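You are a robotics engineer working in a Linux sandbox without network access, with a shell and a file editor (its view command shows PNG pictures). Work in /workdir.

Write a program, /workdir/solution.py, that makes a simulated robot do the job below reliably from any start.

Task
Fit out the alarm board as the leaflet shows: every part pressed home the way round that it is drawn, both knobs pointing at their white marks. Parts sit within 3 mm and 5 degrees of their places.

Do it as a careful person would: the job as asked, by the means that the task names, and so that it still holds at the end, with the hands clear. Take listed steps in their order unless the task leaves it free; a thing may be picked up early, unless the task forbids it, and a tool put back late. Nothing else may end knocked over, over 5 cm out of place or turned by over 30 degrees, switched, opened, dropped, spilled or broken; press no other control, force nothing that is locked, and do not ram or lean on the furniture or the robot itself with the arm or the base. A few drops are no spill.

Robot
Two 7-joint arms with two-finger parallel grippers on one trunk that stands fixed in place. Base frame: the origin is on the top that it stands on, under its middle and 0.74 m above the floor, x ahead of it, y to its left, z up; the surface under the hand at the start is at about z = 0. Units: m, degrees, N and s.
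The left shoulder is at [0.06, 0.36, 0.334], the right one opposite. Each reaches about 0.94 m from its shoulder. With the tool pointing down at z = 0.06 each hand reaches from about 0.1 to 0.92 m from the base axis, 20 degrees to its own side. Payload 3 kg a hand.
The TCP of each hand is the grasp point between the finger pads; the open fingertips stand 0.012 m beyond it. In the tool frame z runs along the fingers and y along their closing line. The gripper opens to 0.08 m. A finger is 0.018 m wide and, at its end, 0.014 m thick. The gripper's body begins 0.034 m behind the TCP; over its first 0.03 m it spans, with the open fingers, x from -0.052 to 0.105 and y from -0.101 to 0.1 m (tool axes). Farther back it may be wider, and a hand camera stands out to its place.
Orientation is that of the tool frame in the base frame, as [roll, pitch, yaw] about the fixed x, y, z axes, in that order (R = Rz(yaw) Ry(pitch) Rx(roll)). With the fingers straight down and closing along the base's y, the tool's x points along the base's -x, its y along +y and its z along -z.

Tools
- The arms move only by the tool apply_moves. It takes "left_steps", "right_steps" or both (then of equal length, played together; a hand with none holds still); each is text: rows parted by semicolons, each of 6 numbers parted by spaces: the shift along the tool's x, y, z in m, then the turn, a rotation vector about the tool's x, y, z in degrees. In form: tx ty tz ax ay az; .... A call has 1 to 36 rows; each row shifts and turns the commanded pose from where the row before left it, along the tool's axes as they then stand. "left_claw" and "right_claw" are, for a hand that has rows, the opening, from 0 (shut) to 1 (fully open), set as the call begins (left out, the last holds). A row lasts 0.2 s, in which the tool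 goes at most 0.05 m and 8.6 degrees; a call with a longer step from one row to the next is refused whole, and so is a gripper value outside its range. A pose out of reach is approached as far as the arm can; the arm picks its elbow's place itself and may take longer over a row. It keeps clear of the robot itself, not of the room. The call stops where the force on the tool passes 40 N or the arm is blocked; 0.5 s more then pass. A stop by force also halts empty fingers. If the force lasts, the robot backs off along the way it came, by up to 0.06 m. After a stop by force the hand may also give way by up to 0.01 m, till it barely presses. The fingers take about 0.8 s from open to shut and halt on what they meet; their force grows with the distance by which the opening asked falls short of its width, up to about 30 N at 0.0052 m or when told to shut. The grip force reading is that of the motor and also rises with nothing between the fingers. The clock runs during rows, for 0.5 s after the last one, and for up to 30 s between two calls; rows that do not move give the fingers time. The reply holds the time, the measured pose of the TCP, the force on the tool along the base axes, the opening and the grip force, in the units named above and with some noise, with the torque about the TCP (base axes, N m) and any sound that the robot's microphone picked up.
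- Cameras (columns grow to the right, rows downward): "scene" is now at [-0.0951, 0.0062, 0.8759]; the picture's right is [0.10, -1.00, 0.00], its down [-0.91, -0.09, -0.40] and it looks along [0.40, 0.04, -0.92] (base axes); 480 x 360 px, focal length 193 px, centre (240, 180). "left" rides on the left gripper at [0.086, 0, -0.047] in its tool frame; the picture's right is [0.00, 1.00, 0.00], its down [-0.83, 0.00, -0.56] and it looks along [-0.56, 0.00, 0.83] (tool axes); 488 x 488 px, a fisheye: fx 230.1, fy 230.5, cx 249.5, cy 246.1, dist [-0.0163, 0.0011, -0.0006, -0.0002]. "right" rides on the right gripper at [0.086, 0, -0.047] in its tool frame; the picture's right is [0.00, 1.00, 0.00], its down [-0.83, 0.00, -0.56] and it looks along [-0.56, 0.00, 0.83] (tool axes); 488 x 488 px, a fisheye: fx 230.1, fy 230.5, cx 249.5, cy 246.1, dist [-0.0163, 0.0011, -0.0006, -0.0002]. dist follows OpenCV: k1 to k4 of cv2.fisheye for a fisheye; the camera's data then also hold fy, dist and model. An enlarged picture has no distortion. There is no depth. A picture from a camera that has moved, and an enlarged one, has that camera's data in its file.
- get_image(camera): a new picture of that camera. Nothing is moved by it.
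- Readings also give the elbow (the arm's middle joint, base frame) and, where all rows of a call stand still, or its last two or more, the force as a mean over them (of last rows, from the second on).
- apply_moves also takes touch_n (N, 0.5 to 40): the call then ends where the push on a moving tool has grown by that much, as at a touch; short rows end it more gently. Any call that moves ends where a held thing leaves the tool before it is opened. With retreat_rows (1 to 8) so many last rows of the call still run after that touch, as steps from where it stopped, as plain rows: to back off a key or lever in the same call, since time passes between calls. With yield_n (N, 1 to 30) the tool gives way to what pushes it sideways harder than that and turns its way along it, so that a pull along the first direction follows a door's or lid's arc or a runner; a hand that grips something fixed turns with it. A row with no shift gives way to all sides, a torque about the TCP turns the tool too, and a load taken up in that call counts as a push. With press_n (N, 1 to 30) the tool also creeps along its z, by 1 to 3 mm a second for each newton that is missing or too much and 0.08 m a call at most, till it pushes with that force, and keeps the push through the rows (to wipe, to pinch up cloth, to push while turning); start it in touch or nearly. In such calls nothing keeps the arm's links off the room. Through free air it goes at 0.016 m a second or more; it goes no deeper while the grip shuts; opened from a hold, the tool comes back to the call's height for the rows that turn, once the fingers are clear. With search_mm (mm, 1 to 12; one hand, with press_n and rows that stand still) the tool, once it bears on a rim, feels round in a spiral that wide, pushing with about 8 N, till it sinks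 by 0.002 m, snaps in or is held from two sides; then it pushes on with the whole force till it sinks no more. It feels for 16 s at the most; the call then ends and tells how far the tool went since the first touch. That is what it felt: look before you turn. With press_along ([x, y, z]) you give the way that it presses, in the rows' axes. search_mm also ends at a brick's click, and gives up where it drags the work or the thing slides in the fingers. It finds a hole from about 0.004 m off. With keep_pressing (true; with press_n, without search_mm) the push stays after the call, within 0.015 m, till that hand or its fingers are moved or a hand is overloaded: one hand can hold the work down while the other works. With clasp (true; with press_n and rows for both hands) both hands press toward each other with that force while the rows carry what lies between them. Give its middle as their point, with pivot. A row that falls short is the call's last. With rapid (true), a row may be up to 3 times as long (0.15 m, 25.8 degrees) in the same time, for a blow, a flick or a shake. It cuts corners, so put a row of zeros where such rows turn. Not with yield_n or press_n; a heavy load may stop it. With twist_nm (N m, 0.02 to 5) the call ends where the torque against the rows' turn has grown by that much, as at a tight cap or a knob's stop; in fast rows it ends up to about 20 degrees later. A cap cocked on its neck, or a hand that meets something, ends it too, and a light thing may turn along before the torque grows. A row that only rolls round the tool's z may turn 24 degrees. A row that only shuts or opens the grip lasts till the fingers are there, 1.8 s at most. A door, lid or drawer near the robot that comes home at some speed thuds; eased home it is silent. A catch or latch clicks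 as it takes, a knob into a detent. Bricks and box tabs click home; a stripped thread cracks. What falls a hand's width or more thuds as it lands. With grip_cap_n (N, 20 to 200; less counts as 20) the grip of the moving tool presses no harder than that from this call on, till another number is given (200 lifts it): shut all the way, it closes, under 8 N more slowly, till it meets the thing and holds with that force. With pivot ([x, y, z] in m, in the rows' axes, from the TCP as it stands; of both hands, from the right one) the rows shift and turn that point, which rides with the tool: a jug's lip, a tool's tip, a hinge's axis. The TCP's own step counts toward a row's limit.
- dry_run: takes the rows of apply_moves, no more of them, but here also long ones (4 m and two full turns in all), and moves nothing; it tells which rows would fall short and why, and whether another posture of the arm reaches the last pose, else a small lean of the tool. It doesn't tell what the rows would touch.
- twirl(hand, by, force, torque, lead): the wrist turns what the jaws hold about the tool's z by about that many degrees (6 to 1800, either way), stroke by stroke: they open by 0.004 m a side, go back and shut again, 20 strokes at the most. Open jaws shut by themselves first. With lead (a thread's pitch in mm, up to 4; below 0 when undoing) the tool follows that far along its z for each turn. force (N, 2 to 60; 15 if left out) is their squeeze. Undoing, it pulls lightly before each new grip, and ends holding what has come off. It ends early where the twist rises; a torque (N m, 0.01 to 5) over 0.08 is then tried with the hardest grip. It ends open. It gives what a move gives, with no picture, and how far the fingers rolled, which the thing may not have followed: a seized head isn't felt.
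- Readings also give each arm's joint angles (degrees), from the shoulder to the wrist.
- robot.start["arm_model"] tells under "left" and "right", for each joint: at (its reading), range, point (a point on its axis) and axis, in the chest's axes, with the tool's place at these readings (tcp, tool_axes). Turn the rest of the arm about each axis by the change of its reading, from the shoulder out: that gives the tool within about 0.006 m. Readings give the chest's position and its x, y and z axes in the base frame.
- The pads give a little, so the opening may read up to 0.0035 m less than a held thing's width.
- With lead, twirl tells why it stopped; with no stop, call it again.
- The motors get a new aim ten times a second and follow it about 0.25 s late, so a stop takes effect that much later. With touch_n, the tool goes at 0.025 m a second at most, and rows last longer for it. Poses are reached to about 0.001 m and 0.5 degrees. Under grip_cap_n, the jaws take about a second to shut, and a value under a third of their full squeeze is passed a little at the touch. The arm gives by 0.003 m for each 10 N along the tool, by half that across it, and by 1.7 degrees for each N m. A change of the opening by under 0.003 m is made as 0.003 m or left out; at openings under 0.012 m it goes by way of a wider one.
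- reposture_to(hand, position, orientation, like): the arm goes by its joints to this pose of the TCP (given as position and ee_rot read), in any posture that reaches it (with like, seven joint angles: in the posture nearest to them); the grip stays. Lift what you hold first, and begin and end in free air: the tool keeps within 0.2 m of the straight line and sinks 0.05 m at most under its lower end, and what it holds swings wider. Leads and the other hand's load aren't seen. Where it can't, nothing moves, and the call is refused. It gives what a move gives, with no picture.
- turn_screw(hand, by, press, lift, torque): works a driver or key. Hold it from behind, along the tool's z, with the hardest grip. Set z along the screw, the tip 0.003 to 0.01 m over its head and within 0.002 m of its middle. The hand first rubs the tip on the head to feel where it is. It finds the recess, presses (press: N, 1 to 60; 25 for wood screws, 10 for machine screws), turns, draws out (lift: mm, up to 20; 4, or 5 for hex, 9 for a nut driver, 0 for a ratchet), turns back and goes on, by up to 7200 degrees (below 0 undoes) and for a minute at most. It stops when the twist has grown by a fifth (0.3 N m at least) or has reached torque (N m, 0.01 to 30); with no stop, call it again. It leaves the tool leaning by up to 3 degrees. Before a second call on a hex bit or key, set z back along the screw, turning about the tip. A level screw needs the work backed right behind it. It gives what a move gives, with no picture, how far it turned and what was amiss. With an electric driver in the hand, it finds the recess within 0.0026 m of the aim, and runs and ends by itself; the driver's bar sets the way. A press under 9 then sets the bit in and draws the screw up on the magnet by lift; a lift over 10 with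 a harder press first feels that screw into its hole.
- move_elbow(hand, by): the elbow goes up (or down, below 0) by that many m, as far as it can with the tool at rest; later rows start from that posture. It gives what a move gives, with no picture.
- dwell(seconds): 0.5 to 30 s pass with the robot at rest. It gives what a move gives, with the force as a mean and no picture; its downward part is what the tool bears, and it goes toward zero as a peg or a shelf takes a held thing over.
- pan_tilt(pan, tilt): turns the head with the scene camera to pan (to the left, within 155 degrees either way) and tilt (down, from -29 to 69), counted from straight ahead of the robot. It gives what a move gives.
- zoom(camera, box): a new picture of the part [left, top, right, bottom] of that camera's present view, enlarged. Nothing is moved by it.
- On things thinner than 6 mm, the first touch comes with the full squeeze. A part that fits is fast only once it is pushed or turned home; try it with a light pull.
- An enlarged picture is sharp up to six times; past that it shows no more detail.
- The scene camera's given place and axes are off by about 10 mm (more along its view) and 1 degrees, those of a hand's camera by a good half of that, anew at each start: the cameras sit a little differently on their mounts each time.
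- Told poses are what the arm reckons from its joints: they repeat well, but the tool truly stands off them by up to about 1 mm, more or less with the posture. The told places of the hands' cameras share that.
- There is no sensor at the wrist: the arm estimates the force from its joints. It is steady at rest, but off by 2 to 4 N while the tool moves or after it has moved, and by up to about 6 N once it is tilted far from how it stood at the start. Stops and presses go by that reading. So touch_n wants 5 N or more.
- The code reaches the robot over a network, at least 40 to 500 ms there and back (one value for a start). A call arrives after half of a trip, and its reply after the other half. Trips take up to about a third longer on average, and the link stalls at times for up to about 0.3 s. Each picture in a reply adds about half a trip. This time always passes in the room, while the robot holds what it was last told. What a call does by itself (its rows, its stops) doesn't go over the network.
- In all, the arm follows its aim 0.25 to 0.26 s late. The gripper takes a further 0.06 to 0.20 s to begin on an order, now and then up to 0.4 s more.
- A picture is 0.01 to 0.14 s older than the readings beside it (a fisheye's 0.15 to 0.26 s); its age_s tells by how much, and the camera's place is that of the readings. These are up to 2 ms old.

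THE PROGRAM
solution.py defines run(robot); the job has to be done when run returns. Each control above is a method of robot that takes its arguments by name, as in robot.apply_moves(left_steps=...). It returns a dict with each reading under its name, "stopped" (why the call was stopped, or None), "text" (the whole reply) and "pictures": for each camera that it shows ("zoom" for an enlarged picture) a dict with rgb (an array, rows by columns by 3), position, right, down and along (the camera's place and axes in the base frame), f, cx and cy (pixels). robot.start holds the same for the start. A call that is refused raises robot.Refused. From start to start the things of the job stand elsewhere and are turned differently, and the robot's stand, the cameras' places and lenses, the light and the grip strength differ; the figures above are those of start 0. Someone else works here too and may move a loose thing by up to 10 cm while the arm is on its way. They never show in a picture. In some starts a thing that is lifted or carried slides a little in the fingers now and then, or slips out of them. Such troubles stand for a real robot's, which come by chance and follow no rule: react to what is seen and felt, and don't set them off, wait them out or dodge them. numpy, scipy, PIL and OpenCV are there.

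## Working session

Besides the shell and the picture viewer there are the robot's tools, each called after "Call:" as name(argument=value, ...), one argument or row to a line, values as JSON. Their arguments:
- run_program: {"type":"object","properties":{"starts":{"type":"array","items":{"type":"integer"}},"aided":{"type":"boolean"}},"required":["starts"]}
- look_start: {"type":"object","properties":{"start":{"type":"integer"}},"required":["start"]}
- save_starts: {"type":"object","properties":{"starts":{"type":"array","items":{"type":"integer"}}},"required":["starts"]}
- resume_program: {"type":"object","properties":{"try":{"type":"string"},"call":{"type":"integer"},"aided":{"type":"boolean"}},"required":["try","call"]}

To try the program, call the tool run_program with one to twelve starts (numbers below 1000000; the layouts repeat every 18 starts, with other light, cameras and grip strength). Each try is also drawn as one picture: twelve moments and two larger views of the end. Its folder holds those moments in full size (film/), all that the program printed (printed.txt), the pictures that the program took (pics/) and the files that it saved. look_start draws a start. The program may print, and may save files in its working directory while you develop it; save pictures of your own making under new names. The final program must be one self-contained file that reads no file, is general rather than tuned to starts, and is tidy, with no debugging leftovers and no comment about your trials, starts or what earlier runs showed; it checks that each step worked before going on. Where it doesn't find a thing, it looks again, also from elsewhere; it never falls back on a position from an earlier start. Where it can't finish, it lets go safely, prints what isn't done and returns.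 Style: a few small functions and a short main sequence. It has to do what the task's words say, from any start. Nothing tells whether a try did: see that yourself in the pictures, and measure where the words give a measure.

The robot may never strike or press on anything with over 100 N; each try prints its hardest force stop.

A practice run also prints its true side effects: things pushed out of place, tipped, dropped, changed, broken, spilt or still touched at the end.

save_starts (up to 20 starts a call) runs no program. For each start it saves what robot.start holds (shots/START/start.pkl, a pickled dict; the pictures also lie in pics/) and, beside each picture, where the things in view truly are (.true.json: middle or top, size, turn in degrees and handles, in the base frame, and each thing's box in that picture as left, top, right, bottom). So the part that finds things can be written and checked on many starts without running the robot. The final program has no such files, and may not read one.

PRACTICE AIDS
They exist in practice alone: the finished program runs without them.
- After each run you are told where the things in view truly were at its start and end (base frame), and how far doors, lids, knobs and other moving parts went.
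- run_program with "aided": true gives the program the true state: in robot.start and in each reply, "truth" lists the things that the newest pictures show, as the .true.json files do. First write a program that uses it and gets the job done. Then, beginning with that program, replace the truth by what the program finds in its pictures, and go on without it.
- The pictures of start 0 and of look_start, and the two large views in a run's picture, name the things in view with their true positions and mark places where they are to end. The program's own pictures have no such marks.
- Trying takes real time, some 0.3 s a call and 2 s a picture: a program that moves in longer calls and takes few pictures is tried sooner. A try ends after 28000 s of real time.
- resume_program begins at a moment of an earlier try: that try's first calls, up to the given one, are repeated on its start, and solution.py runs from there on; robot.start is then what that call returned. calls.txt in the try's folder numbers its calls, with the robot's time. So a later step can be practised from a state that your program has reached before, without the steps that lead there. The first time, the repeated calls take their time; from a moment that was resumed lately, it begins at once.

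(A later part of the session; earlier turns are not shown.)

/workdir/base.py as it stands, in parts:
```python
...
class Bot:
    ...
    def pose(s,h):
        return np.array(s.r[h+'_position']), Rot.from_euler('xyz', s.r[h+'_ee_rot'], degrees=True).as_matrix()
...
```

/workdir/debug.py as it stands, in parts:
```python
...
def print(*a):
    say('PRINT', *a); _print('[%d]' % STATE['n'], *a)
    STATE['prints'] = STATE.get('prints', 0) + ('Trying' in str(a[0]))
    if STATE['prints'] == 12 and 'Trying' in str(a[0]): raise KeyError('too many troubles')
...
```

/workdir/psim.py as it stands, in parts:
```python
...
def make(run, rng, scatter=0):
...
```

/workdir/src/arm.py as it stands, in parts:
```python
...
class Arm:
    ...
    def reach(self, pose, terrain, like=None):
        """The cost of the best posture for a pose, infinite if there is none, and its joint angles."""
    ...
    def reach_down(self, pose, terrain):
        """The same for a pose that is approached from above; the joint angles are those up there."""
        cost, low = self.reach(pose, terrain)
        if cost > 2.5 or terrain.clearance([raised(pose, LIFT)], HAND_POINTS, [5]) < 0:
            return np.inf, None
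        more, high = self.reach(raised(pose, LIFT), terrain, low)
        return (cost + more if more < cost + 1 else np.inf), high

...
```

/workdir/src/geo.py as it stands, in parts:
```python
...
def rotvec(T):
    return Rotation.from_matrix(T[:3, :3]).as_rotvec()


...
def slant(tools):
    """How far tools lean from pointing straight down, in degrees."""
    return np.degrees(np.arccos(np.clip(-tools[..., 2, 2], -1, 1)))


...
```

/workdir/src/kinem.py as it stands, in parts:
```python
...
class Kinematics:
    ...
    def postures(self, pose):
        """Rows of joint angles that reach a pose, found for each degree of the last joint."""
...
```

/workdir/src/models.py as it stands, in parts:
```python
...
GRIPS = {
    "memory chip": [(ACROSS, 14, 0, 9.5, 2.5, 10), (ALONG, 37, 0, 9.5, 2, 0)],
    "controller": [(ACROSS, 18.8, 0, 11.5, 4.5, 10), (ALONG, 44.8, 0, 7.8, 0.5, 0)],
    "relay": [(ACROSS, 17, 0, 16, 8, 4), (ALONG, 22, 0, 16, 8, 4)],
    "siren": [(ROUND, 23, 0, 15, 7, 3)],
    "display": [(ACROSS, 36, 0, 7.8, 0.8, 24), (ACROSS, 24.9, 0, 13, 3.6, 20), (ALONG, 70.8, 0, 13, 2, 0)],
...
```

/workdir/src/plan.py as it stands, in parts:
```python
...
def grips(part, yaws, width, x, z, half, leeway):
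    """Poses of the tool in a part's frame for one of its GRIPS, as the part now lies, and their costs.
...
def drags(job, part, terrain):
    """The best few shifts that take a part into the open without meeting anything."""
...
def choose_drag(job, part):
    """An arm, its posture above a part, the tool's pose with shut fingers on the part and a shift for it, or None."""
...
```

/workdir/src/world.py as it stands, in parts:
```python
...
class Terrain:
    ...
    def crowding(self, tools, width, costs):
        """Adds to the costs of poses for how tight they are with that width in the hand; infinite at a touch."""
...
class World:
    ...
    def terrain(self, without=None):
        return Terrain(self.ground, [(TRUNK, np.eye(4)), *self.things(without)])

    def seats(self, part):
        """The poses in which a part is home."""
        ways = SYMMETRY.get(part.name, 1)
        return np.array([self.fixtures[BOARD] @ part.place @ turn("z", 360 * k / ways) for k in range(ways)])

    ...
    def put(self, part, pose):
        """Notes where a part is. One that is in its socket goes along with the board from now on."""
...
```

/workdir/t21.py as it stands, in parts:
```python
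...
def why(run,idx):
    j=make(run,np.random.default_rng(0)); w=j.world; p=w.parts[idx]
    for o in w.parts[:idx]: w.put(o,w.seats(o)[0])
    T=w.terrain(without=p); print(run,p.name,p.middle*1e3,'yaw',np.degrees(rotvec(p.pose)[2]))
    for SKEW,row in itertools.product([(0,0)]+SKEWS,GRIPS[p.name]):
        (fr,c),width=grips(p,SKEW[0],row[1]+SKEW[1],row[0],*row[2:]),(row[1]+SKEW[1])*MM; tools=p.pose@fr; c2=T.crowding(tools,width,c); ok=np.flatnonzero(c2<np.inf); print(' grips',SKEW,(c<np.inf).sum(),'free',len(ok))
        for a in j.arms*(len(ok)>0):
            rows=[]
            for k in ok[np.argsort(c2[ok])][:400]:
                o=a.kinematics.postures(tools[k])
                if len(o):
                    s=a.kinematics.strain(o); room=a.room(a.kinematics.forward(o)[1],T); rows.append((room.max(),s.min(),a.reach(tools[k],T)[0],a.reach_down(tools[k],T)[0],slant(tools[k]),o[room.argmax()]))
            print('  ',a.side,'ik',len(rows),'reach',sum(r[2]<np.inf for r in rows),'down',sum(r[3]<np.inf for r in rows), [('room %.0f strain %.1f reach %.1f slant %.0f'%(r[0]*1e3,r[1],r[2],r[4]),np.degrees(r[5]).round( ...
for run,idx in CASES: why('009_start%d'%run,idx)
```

```bash
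cd /workdir && sleep 560; tail -n +11 tmp/ps_a.txt | grep -E "\[\(|LOOP|\[False"; tail -n +11 tmp/ps_b.txt | grep -E "\[\(|LOOP|\[False"; wc -l tmp/ps_?.txt; cat t31.py | head -30
```

```text
104 start8 [ 444. -192.] 51s rel:R; yel:[(([ 179., -402.,    6.]), 'up0') no grasp, no drag]
  24 tmp/ps_a.txt
  24 tmp/ps_b.txt
  48 total
from psim import *
import arm as A
seed,run,scatter=int(sys.argv[1]),sys.argv[2],int(sys.argv[3])
run=[r for r in S if r.endswith('start'+run)][0]
tr=Arm.travel
def travel(a,q,ter):
    try: tr(a,q,ter)
    except NoWay:
        print(a.side,np.degrees(a.joints),a.pose[:3,3]*1e3,'->',np.degrees(q),a.kinematics.forward(q[None])[0][0][:3,3]*1e3,'slant',slant(a.kinematics.forward(q[None])[0][0]))
        for way in itertools.product((0, 0.07, 0.26), (1, 0.1, 0.03)):
            stops=a.route(q,ter,*way)
            path = np.concatenate([np.linspace(x, b, int(np.abs(b - x).max() / 0.025) + 2) for x, b in zip([a.joints, *stops], stops)])
            tools, balls = a.kinematics.forward(path)
            load = apply(a.held, a.part.shape.corners) if a.part else np.zeros((0,3))
            near, far = ter.clearance(tools, np.r_[HAND_POINTS, finger_points(a.width), load], (3, 20))
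            room=a.room(balls,ter)
            print(way,len(stops),len(path),'near %.0f @%d'%(near.min()*1e3,near.argmin()),tools[near.argmin(),:3,3]*1e3,'room %.0f @%d'%(room.min()*1e3,room.argmin()),'ends %.0f %.0f | %.0f %.0f'%(near[0]*1e3,room[0]*1e3,near[-1]*1e3,room[-1]*1e3))
        raise SystemExit
Arm.travel=travel
rng = np.random.default_rng([seed, int(run[9:])]); j = make(run, rng, scatter); log = []; play(j, log); print(log)
```

```bash
cd /workdir && for r in 025_start20 026_start38 020_start2; do grep -A6 "===== red key" runs/$r/trace.txt | grep -E "settle \(red|choose_grasp|choose_drag" | cut -c1-200; done; cat > t33.py <<'E'
from psim import *
seed,run=int(sys.argv[1]),sys.argv[2]; name=sys.argv[3]
run=[r for r in S if r.endswith('start'+run)][0]
rng = np.random.default_rng([seed, int(run[9:])]); j = make(run, rng, 2); w=j.world
for p in w.parts:
    if p.name==name: break
    w.put(p,w.seats(p)[0])
print([(q.name[:3],q.middle*1e3) for q in w.parts if q.plugged is None], np.degrees(rotvec(p.pose)))
ter=w.terrain(without=p)
fr,c=grips(p,*GRIPS[name][0]); c2=ter.crowding(p.pose@fr,.016,c); print('grips',np.isfinite(c).sum(),np.isfinite(c2).sum())
for k in np.argsort(c2)[:400:25]:
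    if c2[k]<np.inf: T=p.pose@fr[k]; print('%.1f slant %.0f'%(c2[k],slant(T)),T[:3,0].round(1).tolist(),[(len(a.kinematics.postures(T)),'%.1f'%a.reach(T,ter)[0],'%.1f'%a.reach_down(T,ter)[0]) for a in j.arms])
print('drags',[x[:3,3]*1e3 for x in drags(j,p,ter)]); print(choose_drag(j,p))
E
python3 t33.py 103 2 "red key"
```

```text
[673] settle (red key, np.True_, [80, 80, 81, 80, 86, 86, 86, 86, 80, 80, 80, 80], [ 176.8, -338.1,  6.1]), up, [0.04, 0.0, 1.0], yaw -13.5) 3s
[673] choose_grasp (left, q, [ 55.,  63.,  29.,  66.,  -1.,  71., -120.]), tip, [ 6.1, -0. , 7.7]), in-part 32, world 30, w 16.0) 0s
[700] settle (red key, np.True_, [94, 95, 94, 94, 95, 95, 95, 95, 95, 95, 95, 95], [ 290.4, -319.6,  10.8]), up, [0.0, -0.01, 1.0], yaw -179.9) 2s
[700] choose_grasp (left, q, [ 50., 53., 28., 82., -28., 52., 86.]), tip, [-0. , 0. , 2.5]), in-part 0, world 0, w 16.0) 5s
[730] settle (red key, np.True_, [96, 96, 96, 96, 96, 96, 96, 96, 94, 94, 94, 94], [ 177.3, -338.2,  6. ]), up, [-0.0, -0.0, 1.0], yaw -103.8) 2s
[730] choose_grasp (left, q, [ 61.,  62.,  20.,  63.,  10.,  74., -125.]), tip, [0., 5., 6.]), in-part 32, world 32, w 16.0) 0s
[757] settle (red key, np.True_, [94, 94, 94, 94, 94, 94, 94, 94, 95, 95, 95, 95], [ 290.8, -320.1,  10.8]), up, [0.0, 0.01, 1.0], yaw -5.7) 2s
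[757] choose_grasp (left, q, [ 51., 53., 27., 82., -28., 52., -10.]), tip, [-0. , -0. , 2.5]), in-part 0, world 1, w 16.0) 3s
[709] settle (red key, True, [94, 94, 94, 94, 94, 94, 94, 94], [ 176.6, -337. ,  6.1]), up, [0.01, 0.0, 1.0], yaw 76.1) 1s
[709] choose_grasp (left, q, [ 54.,  65.,  31.,  63.,  -1.,  73., -120.]), tip, [-0., -5., 6.]), in-part 32, world 32, w 16.0) 0s
[739] settle (red key, True, [96, 95, 96, 97, 96, 96, 96, 96], [ 289.4, -320. ,  10.7]), up, [0.0, 0.0, 1.0], yaw 6.3) 1s
[739] choose_grasp (left, q, [ 58., 50., 17., 84., -17., 49., -3.]), tip, [-0. , -0. , 2.5]), in-part 0, world 0, w 16.0) 3s
[('red', array([ 177., -338.,    6.])), ('yel', array([ 315., -344.,   11.])), ('gre', array([ 285., -275.,   11.]))] [ 0.  0. 76.]
grips 2352 0
drags [array([ 8., 29.,  0.]), array([ 0., 50.,  0.]), array([ 0., 70.,  0.]), array([15.,  0.,  0.]), array([ 8., 13.,  0.]), array([14.,  4.,  0.])]
None
```

```bash
cd /workdir && ls && wc -l src/*.py solution.py
```

```text
base.py
bench.py
build.sh
cat.py
debug.py
ed.py
exp4.py
exp5.py
exp6.py
exp7.py
mem.py
mont.py
old
pics
psim.py
rp.py
runs
shots
solution.py
src
start0
stat1.py
stat2.py
t11.py
t12.py
t13.py
t14.py
t15.py
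t16.py
t17.py
t20.py
t21.py
t22.py
t23.py
t24.py
t25.py
t26.py
t27.py
t28.py
t30.py
t31.py
t32.py
t33.py
t9.py
tmp
tools.py
tr.sh
trace.txt
   184 src/arm.py
    95 src/fit.py
   105 src/geo.py
   286 src/job.py
    73 src/kinem.py
   273 src/look.py
   101 src/models.py
   145 src/plan.py
   112 src/search.py
   100 src/shape.py
   116 src/view.py
   148 src/world.py
  1746 solution.py
  3484 total
```

```bash
cd /workdir && cat src/plan.py
```

```text
from look import *
# ---------------------------------------------------------------- choosing how to hold and where to put

LEANS = np.arange(-112, 113, 4)  # how far from upright, about the closing line, a part may be when it is set down
DEPTHS = (2.4, 3, 3.8, 5, 6.5, 8.5, 11, 14)  # how far the fingertips may reach down the gripped faces, in mm


def grips(part, yaws, width, x, z, half, leeway):
    """Poses of the tool in a part's frame for one of its GRIPS, as the part now lies, and their costs.

    A part is best held in the middle; one that sits askew in its socket, toward its high end.
    """
    offsets = np.unique(np.linspace(-leeway, leeway, 5 if leeway > 5 else 3))
    rise = np.zeros(3) if part.plugged is None else 1.5 * part.pose[2, :3]
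    spots = [(shift(x * MM, 0, z * MM) @ turn("z", yaw) @ shift(along * MM),
              0.6 * abs(along) / max(leeway, 1) + (along / 12) ** 2 - along * rise @ turn("z", yaw)[:3, 0])
             for yaw in yaws for along in offsets]
    tilts = [(turn("y", tilt) @ DOWN, 0) for tilt in range(-180, 180, 9 if yaws is ROUND else 4)]
    depths = [(shift(0, 0, (deep - half) * MM), (6 / deep) ** 2) for deep in DEPTHS if deep < half + 9]
    frames, costs = chain(spots, tilts, depths)
    frames = frames @ shift(0, 0, -12 * MM)
    tools = part.pose @ frames
    usable = (slant(tools) < 56) & (np.abs(tools[:, 2, 1]) < 0.72)
    frames, costs = frames[usable], costs[usable] + slant(tools[usable]) / 60 + 3 * tools[usable, 2, 1] ** 2
    for rows in batches(np.arange(len(frames))):
        seen = (part.shape.edges[::2, 0] - frames[rows, None, :3, 3]) @ frames[rows, :3, :3]
        across, sideways, deep = np.moveaxis(seen, 2, 0) / MM
        blocked = (deep < -30) | ((np.abs(across) < 10) & (deep < 13) & (np.abs(sideways) > width / 2 + 0.3))
        costs[rows[blocked.any(1)]] = np.inf
    return frames, costs


def seatings(world, part, frames, width, terrain, costs):
    """For each of a part's seats and each way of holding it: the tool's pose and its cost."""
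    tools = world.seats(part)[:, None] @ frames
    costs = costs + np.where(slant(tools) < 26, (slant(tools) / 14) ** 2, np.inf)
    return tools, np.array([terrain.crowding(row, width, cost) for row, cost in zip(tools, costs)])


def rests(shape, frames, width, costs, drop=0.0):
    """For each of the LEANS and each way of holding a shape: the tool's pose to set it on the origin, and its cost.

    The part will tip on till its middle is lowest. It should not tip far, and it should end as upright as can be.
    """
    poses = np.tile(np.eye(4), (len(LEANS), len(frames), 1, 1))
    for row, lean in zip(poses, LEANS):
        row[:, :3, :3] = Rotation.from_rotvec(np.radians(lean) * frames[:, :3, 1]).as_matrix()
        row[:, :2, 3], row[:, 2, 3] = -row[:, :2, :3] @ shape.centre, drop - (row[:, 2, :3] @ shape.corners.T).min(1)
    heights = np.pad(poses[..., 2, :] @ np.r_[shape.centre, 1], ((1, 1), (0, 0)), constant_values=1)
    ends = np.arange(len(LEANS))[:, None] + np.argmin([heights[:-2], heights[1:-1], heights[2:]], 0) - 1
    for _ in range(5):
        ends = np.take_along_axis(ends, ends, 0)
    askew, tipping = ndimage.maximum_filter1d(np.abs(LEANS[ends]), 3, 0), np.abs(LEANS[ends] - LEANS[:, None])
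    costs = costs + 8 + askew / 11 + tipping / 6
    tools = poses @ frames
    return tools, np.array([FLAT.crowding(row, width, cost + slant(row) / 60) for row, cost in zip(tools, costs)])


def best_grasp(job, part, terrain, grip):
    """The best way to use one of a part's GRIPS, as a list of at most one (cost, arm, posture above it, frame, width).

    Best is a hold in which the part goes straight home; next best one in which it can be stood upright.
    """
    width, (frames, costs) = grip[1] * MM, grips(part, *grip)
    costs = terrain.crowding(part.pose @ frames, width, costs)
    frames, costs = frames[costs < np.inf], costs[costs < np.inf]
    if not len(frames):
        return []
    homes, homing = seatings(job.world, part, frames, width, terrain, costs)
    laying = len(job.setbacks) + np.concatenate([rests(part.shape, frames[rows], width, costs[rows])[1].min(0)
                                                 for rows in batches(np.arange(len(frames)))])
    least = np.minimum(homing.min(0), laying)

    def onward(arm, k):
        found = job.choices([arm], homes[:, k], homing[:, k], terrain, Arm.reach_down)
        return min([laying[k] + 0.5] + [choice[0] for choice in found]) - least[k]
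    found = job.choices(job.arms, part.pose @ frames, least, terrain, Arm.reach_down, onward)
    return [(cost, arm, joints, frames[k], width) for cost, arm, k, joints in found[:1] if cost < np.inf]


def choose_grasp(job, part):
    """An arm, its posture above a part, the tool's pose in the part's frame and the part's width there, or None."""
    terrain = job.world.terrain(without=part)
    options = [option for grip in GRIPS[part.name] for option in best_grasp(job, part, terrain, grip)]
    return min(options, key=lambda option: option[0])[1:] if options else None


def choose_seat(job, arm):
    """The posture above the seat that suits the held part best and the number of that seat, or None."""
    terrain, hold = job.world.terrain(), shift(0, 0, 0.8 * MM) @ inverse(arm.held)
    tools, costs = seatings(job.world, arm.part, hold[None], arm.width + 0.7 * MM, terrain, np.zeros(1))
    for _, _, number, joints in job.choices([arm], tools[:, 0], costs[:, 0], terrain, Arm.reach_down):
        return joints, number


def free_spots(job, arm, terrain):
    """The best places to set the held part down, with their costs: level, roomy, and near the hand and the board."""
    spots = floor_spots(terrain, (0.33, 0), (0.2, 0.5), 0.02)
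    tight, roomy = (terrain.height(spots, margin) - terrain.height(spots, -margin) < MM
                    for margin in (int(arm.part.shape.radius / MM) + extra for extra in (3, 18)))
    costs = np.where(tight, 1.5 * ~roomy, np.inf) + 2 * (terrain.height(spots, 112) > 0.05)
    costs += 2 * job.visits(spots, 0.05) + 2 * np.linalg.norm(spots - arm.pose[:3, 3], axis=1)
    costs += 5 * np.linalg.norm(spots - [0.36, job.world.fixtures[BOARD][1, 3], 0], axis=1)
    costs += 25 * np.maximum(0, 0.28 - spots[:, 0])
    return [(shift(*spots[k]), costs[k]) for k in np.argsort(costs)[:60]]


def choose_rest(job, arm):
    """A posture and the tool's pose below it to set the held part down on a free spot."""
    terrain, shape = job.world.terrain(), arm.part.shape
    places, yaws = free_spots(job, arm, terrain), [(turn("z", yaw), 0) for yaw in range(0, 360, 24)]
    for drop in (0, 0.005, 0.012):
        holds, costs = (row[:, 0] for row in rests(shape, inverse(arm.held)[None], arm.width, np.zeros(1), drop))
        tools, costs = chain(places, yaws, [(holds[k], costs[k]) for k in np.argsort(costs)[:4]])
        costs = terrain.crowding(tools, arm.width, costs + 3 * (tools @ arm.held)[:, 0, 2] ** 2)
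        for _, _, k, joints in job.choices([arm], tools, costs, terrain, Arm.reach_down):
            return joints, tools[k]
    raise Trouble("there is no free spot for it")


def drags(job, part, terrain):
    """The best few shifts that take a part into the open without meeting anything."""
    ways = np.array([far * turn("z", yaw)[:3, 0] for yaw in range(0, 360, 15) for far in (0.015, 0.03, 0.05, 0.07)])
    swept = apply(part.pose, part.shape.edges[:, 0]) + np.linspace(0, 1, 36)[:, None, None, None] * ways[:, None]
    gaps = (swept[..., 2] - terrain.height(swept)).clip(max=0).sum(2)
    costs = np.where((gaps < gaps[0] - 5 * MM).any(0), np.inf, 10 * np.linalg.norm(ways, axis=1))
    costs += 2 * job.visits(part.middle + ways, 0.035)
    for margin, high in ((2, 0.008), (8, 0.008), (16, 0.008), (26, 0.008), (35, 0.1), (55, 0.1), (75, 0.1)):
        costs += terrain.height(part.middle + ways, int(part.shape.radius / MM) + margin) > high
    return [shift(*ways[k]) for k in np.argsort(costs)[:6] if costs[k] < np.inf]


def choose_drag(job, part):
    """An arm, its posture above a part, the tool's pose with shut fingers on the part and a shift for it, or None."""
    terrain, points = job.world.terrain(without=part), apply(part.pose, part.shape.edges[:, 0])
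    top = points[points[:, 2] > points[:, 2].max() - 0.5 * MM].mean(0)
    tools, leans = chain([(shift(*top) @ turn("z", yaw), 0) for yaw in range(0, 360, 15)],
                         [(turn("y", tilt) @ DOWN @ shift(9 * MM * np.sign(tilt), 0, -12 * MM), abs(tilt) / 30)
                          for tilt in (-48, -40, -32, -24, 24, 32, 40, 48)])
    for way in drags(job, part, terrain):
        costs = terrain.crowding(way @ tools, 0, terrain.crowding(tools, 0, leans))
        found = job.choices(job.arms, tools, costs, terrain, Arm.reach_down,
                            lambda arm, k: arm.reach_down(way @ tools[k], terrain)[0])
        for _, arm, k, joints in (choice for choice in found if choice[0] < np.inf):
            return arm, joints, tools[k], way
```

```bash
cd /workdir && cat src/job.py
```

```text
from plan import *
# ---------------------------------------------------------------- the job

class Job:
    """The robot, what it knows of the table, and which arm is at work."""

    def __init__(self, robot):
        self.robot, self.world = robot, World()
        self.arms, self.active = [Arm(robot, side) for side in ("left", "right")], None
        self.setbacks, self.unsure = [], False
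        for arm in self.arms:
            arm.slide(shift(-0.03, 0, 0.37 - arm.pose[2, 3]) @ arm.pose, 0.04)
            arm.park(FLAT)
        self.head = Head(robot)

    def use(self, arm):
        """Parks the arm at work unless it is this one."""
        if self.active not in (None, arm):
            self.active.park(self.world.terrain())
        self.active = arm

    def choices(self, arms, tools, costs, terrain, reach, onward=lambda arm, index: 0):
        """The cheapest of the poses that an arm reaches, as (cost, arm, index, posture)."""
        found, best = [], np.inf
        for index in np.argsort(costs):
            if costs[index] >= best:
                break
            for arm in arms:
                strain, joints = reach(arm, tools[index], terrain)
                if strain < np.inf:
                    cost = costs[index] + strain + 0.3 * (arm is not self.active)
                    cost += self.doubt(arm, tools[index]) + onward(arm, index)
                    found.append((cost, arm, index, joints))
                    best = min(best, cost)
        return sorted(found, key=lambda choice: choice[0])

    def visits(self, spots, radius):
        """How many setbacks there have been within a radius of spots."""
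        return sum(np.linalg.norm((spots - tool[:3, 3])[..., :2], axis=-1) < radius for _, tool in self.setbacks)

    def doubt(self, arm, tool):
        """The cost of a pose for lying near ones at which an arm has failed."""
        return sum(0.7 + 2.5 * (angle(inverse(tool) @ failed) < 18) for other, failed in self.setbacks
                   if other is arm and distance(tool, failed) < 0.025)

    @contextlib.contextmanager
    def aiming(self, arm, tool):
        """Remembers a pose of the tool if the steps toward it fail."""
        self.setbacks.append((arm, tool))
        yield
        self.setbacks.pop()


def check_hold(job, arm, trust=0.15):
    """Looks how the part sits in the fingers, with that much trust that it has not slid. Tells whether it is seen."""
    shape, others = arm.part.shape, job.world.things()
    view = arm.picture(apply(arm.pose @ arm.held, shape.centre), shape.radius + 0.012)
    if arm.width < 0.01:
        arm.part.lost_at, arm.part = arm.pose[:3, 3], None
        raise Trouble("a part slipped out")
    before, pads = arm.pose @ arm.held, arm.pose @ shift(0, 0, 0.008)
    guesses = [(pads @ turn("y", swing) @ inverse(pads) @ before, [3, 1, 3, 2, 10, 3]) for swing in (0, -15, 15)]
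    if arm.part.name == "siren":
        guesses += [(before @ turn("z", yaw), [0.6, 0.6, 0.6, 3, 3, 10]) for yaw in range(-45, 45, 15)]
    fits = [fit(shape, guess, [view], spread, others, (2, 1, 0.5, 0.3, 0.2), arm.pose) for guess, spread in guesses]
    fits.append(fit(shape, before, [view], [0.6, 0.6, 0.6, 1, 2, 1.5], others, (0.6, 0.3, 0.2), arm.pose))

    def rating(pose, share):
        slid = np.linalg.norm(apply(pose, shape.corners) - apply(before, shape.corners), axis=1).mean()
        return share + evidence(shape, pose, [view], others) - trust * min(slid / (2 * MM), 1)
    pose, share = max(fits, key=lambda pair: rating(*pair))
    if share > 0.4:
        arm.held = inverse(arm.pose) @ pose
    return share > 0.4


def take_hold(job, part, arm, joints, grip, width):
    """Closes a hand on a part, after a last look at it. Gives that arm."""
    job.use(arm)
    with job.aiming(arm, part.pose @ grip):
        arm.grip(width + 2 * GAP)
        arm.travel(joints, job.world.terrain())
        view = arm.picture(part.middle, part.shape.radius + 0.015)
        others = job.world.things(without=part)
        pose, share = fit(part.shape, part.pose, [view], [0.7, 0.7, 0.4, 1, 1, 1.5], others, (2, 1, 0.5, 0.3))
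        if share < 0.45:
            raise Trouble("it is not where it was")
        arm.arrive(raised(pose @ grip, 0.03))
        arm.arrive(pose @ grip, step=0.004, touch_n=9)
        arm.grip(0)
        if abs(arm.width + 0.7 * MM - width) > 1.6 * MM:
            arm.grip(width + 2 * GAP)
            raise Trouble("the fingers missed it")
    arm.part, arm.held, part.pose, part.plugged = part, inverse(arm.pose) @ pose, None, None
    return arm


def let_go(job, arm):
    """Opens the fingers and draws the hand back."""
    job.world.put(arm.part, arm.pose @ arm.held)
    arm.grip(arm.width + 2 * GAP + MM)
    arm.slide(raised(arm.pose, LIFT))
    arm.part = None


def set_down(job, arm):
    """Sets the held part down on a free spot, as upright as it can be."""
    joints, tool = choose_rest(job, arm)
    with job.aiming(arm, tool):
        arm.travel(joints, job.world.terrain())
        floor = lowest(tool @ arm.held, arm.part.shape.corners)
        leeway = 0.004 if check_hold(job, arm) else 0.025
        tool = shift(0, 0, floor - lowest(tool @ arm.held, arm.part.shape.corners)) @ tool
        arm.arrive(shift(0, 0, leeway) @ tool)
    arm.slide(shift(0, 0, -MM) @ tool, step=0.0008, touch_n=5)
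    let_go(job, arm)
    job.setbacks.append((arm, tool))


def drag(job, part, arm, joints, tool, way):
    """Draws a part over the table with the fingertips, to where there is room to take it."""
    job.use(arm)
    with job.aiming(arm, tool):
        arm.grip(0)
        arm.travel(joints, job.world.terrain())
        arm.arrive(shift(0, 0, 0.004) @ tool, step=0.004, touch_n=9)
        if not arm.slide(shift(0, 0, -5 * MM) @ tool, step=0.0006, touch_n=5)["stopped"]:
            raise Trouble("the fingers missed it")
    arm.slide(way @ arm.pose, step=0.002, press_n=6, press_along=(-tool[2, :3]).tolist())
    arm.slide(raised(way @ tool, LIFT))
    job.world.put(part, way @ part.pose)
    job.setbacks.append((arm, tool))


def line_up(job, arm, seat, height, trust=0.15):
    """Brings the held part over its seat by a look at it and at the board. Gives the tool's pose with the part home."""
    if not check_hold(job, arm, trust):
        raise Trouble("it does not show in the hand")
    view = arm.picture(apply(job.world.fixtures[BOARD], seat[:3, 3]), 0.07)
    view.fingers.append((arm.part.shape, arm.pose @ arm.held))
    board = refit(job.world, BOARD, [view], (3, 1.5, 0.7, 0.4, 0.3))
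    if board is None:
        raise Trouble("the board is not where it was")
    home = frame((level(board) @ seat)[:3, :3], apply(board, seat[:3, 3])) @ inverse(arm.held)
    arm.arrive(shift(0, 0, height) @ home)
    return home


def insert(job, arm, joints, number):
    """Presses the held part into one of its seats and lets go."""
    world, part = job.world, arm.part
    part.snapped, part.presses = False, 0
    seat = inverse(world.fixtures[BOARD]) @ world.seats(part)[number]
    with job.aiming(arm, world.fixtures[BOARD] @ seat @ inverse(arm.held)):
        arm.travel(joints, world.terrain())
        line_up(job, arm, seat, 0.013)
        for trust in (0.15, 0.05, 0.05):
            home = line_up(job, arm, seat, 0.011, trust)
            arm.slide(shift(0, 0, -MM) @ home, step=0.0012, touch_n=6)
            if not part.snapped:
                arm.press(25)
            if not part.snapped:
                arm.press(28, search_mm=3)
            if part.snapped or arm.pose[2, 3] - home[2, 3] < 3.5 * MM:
                arm.held = inverse(arm.pose) @ world.seats(part)[number]
                return let_go(job, arm)
            arm.slide(shift(0, 0, 0.013) @ home)
        raise Trouble(f"the {part.name} does not go in")


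def adjust(job, part):
    """Takes hold of a part in its socket and presses it once more; a knob that is down is turned to its mark."""
    _, high, _, turned = job.world.misfit(part)
    grasp = choose_grasp(job, part)
    if not grasp:
        raise Trouble(f"no hand gets at the {part.name}")
    arm = take_hold(job, part, *grasp)
    if part.name == "knob" and part.pressed and high < 1.2 * MM:
        arm.slide(arm.pose @ arm.held @ turn("z", -turned) @ inverse(arm.held))
    else:
        arm.press(30)
        part.presses += 1
    let_go(job, arm)


def fetch(job, part):
    """Takes a loose part home if it can; else it is put down or drawn to where it is easier to take."""
    grasp = choose_grasp(job, part)
    awkward = not grasp or job.visits(part.middle, 0.03) > 3
    pull = awkward and choose_drag(job, part)
    if pull:
        return drag(job, part, *pull)
    if not grasp:
        raise Trouble(f"no hand gets at the {part.name}")
    arm = take_hold(job, part, *grasp)
    arm.arrive(shift(0, 0, LIFT) @ arm.pose)
    way = check_hold(job, arm, 0.05) and choose_seat(job, arm)
    insert(job, arm, *way) if way else set_down(job, arm)


def is_home(world, part, views):
    """Whether views show a part, which has been pressed, in its seat."""
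    board = refit(world, BOARD, views, (2, 1, 0.5, 0.3))
    if board is None or part.plugged is None:
        return False
    others = world.things(without=part)
    pose, share = fit(part.shape, board @ part.plugged, views, [0.3, 0.3, 3, 3, 3, 8], others, (3, 2, 1, 0.5, 0.3))
    if share <= 0.5:
        return False
    world.put(part, level(board) @ inverse(board) @ pose)
    aside, high, tipped, turned = world.misfit(part)
    seated = aside < 1.5 * MM and high < 1.2 * MM and tipped < 3
    return part.pressed and seated and abs(turned) < (2 if part.name == "knob" else 4)


def advance(job, part):
    """Takes a part one step on. Tells whether it is seen to be home."""
    if part.pose is None:
        hunt(job, part)
    views = examine(job, part)
    if part.plugged is None:
        fetch(job, part)
    elif is_home(job.world, part, views):
        return True
    else:
        adjust(job, part)
    return part.plugged is not None and is_home(job.world, part, [job.active.picture(part.middle, 0.06)])


def back_off(job):
    """Gets the hand at work clear and empty, with what it held set down."""
    arm = job.active
    if arm:
        if arm.pose[2, 3] < 0.075:
            arm.slide(raised(arm.pose, 0.08 - arm.pose[2, 3]))
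        if arm.pose[0, 3] < 0.25:
            arm.slide(shift(0.02) @ arm.pose)
        if arm.part and arm.width > 0.01:
            set_down(job, arm)
        arm.part = None


def persist(job, tries, step, *args):
    """Repeats a step till it tells that it is done; after any trouble, all is looked for anew."""
    job.setbacks = []
    for _ in range(tries):
        try:
            if job.unsure:
                back_off(job)
                (survey if job.head.calibrated else overview)(job)
                job.unsure = False
            if step(job, *args):
                return True
        except (Trouble, job.robot.Refused) as trouble:
            print("Trying again:", trouble)
            job.unsure = True
    return False


def get_ready(job):
    """Calibrates the cameras and finds everything."""
    overview(job)
    for arm in job.arms:
        calibrate_hand(job, arm)
    calibrate_head(job)
    survey(job)
    return True


def finish(job):
    """Leaves both hands empty and clear."""
    back_off(job)
    job.use(None)
    return True


def run(robot):
    job = Job(robot)
    parts = job.world.parts
    knobs = [part for part in parts if part.name == "knob"]
    if persist(job, 4, get_ready):
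        for part in parts + knobs:  # knobs turn freely, so they are checked again at the end
            part.done = persist(job, 10, advance, part)
    persist(job, 3, finish)
    missing = [part.name for part in parts if not part.done]
    print("Not done: " + ", ".join(missing) if missing else "All parts are home.")
```

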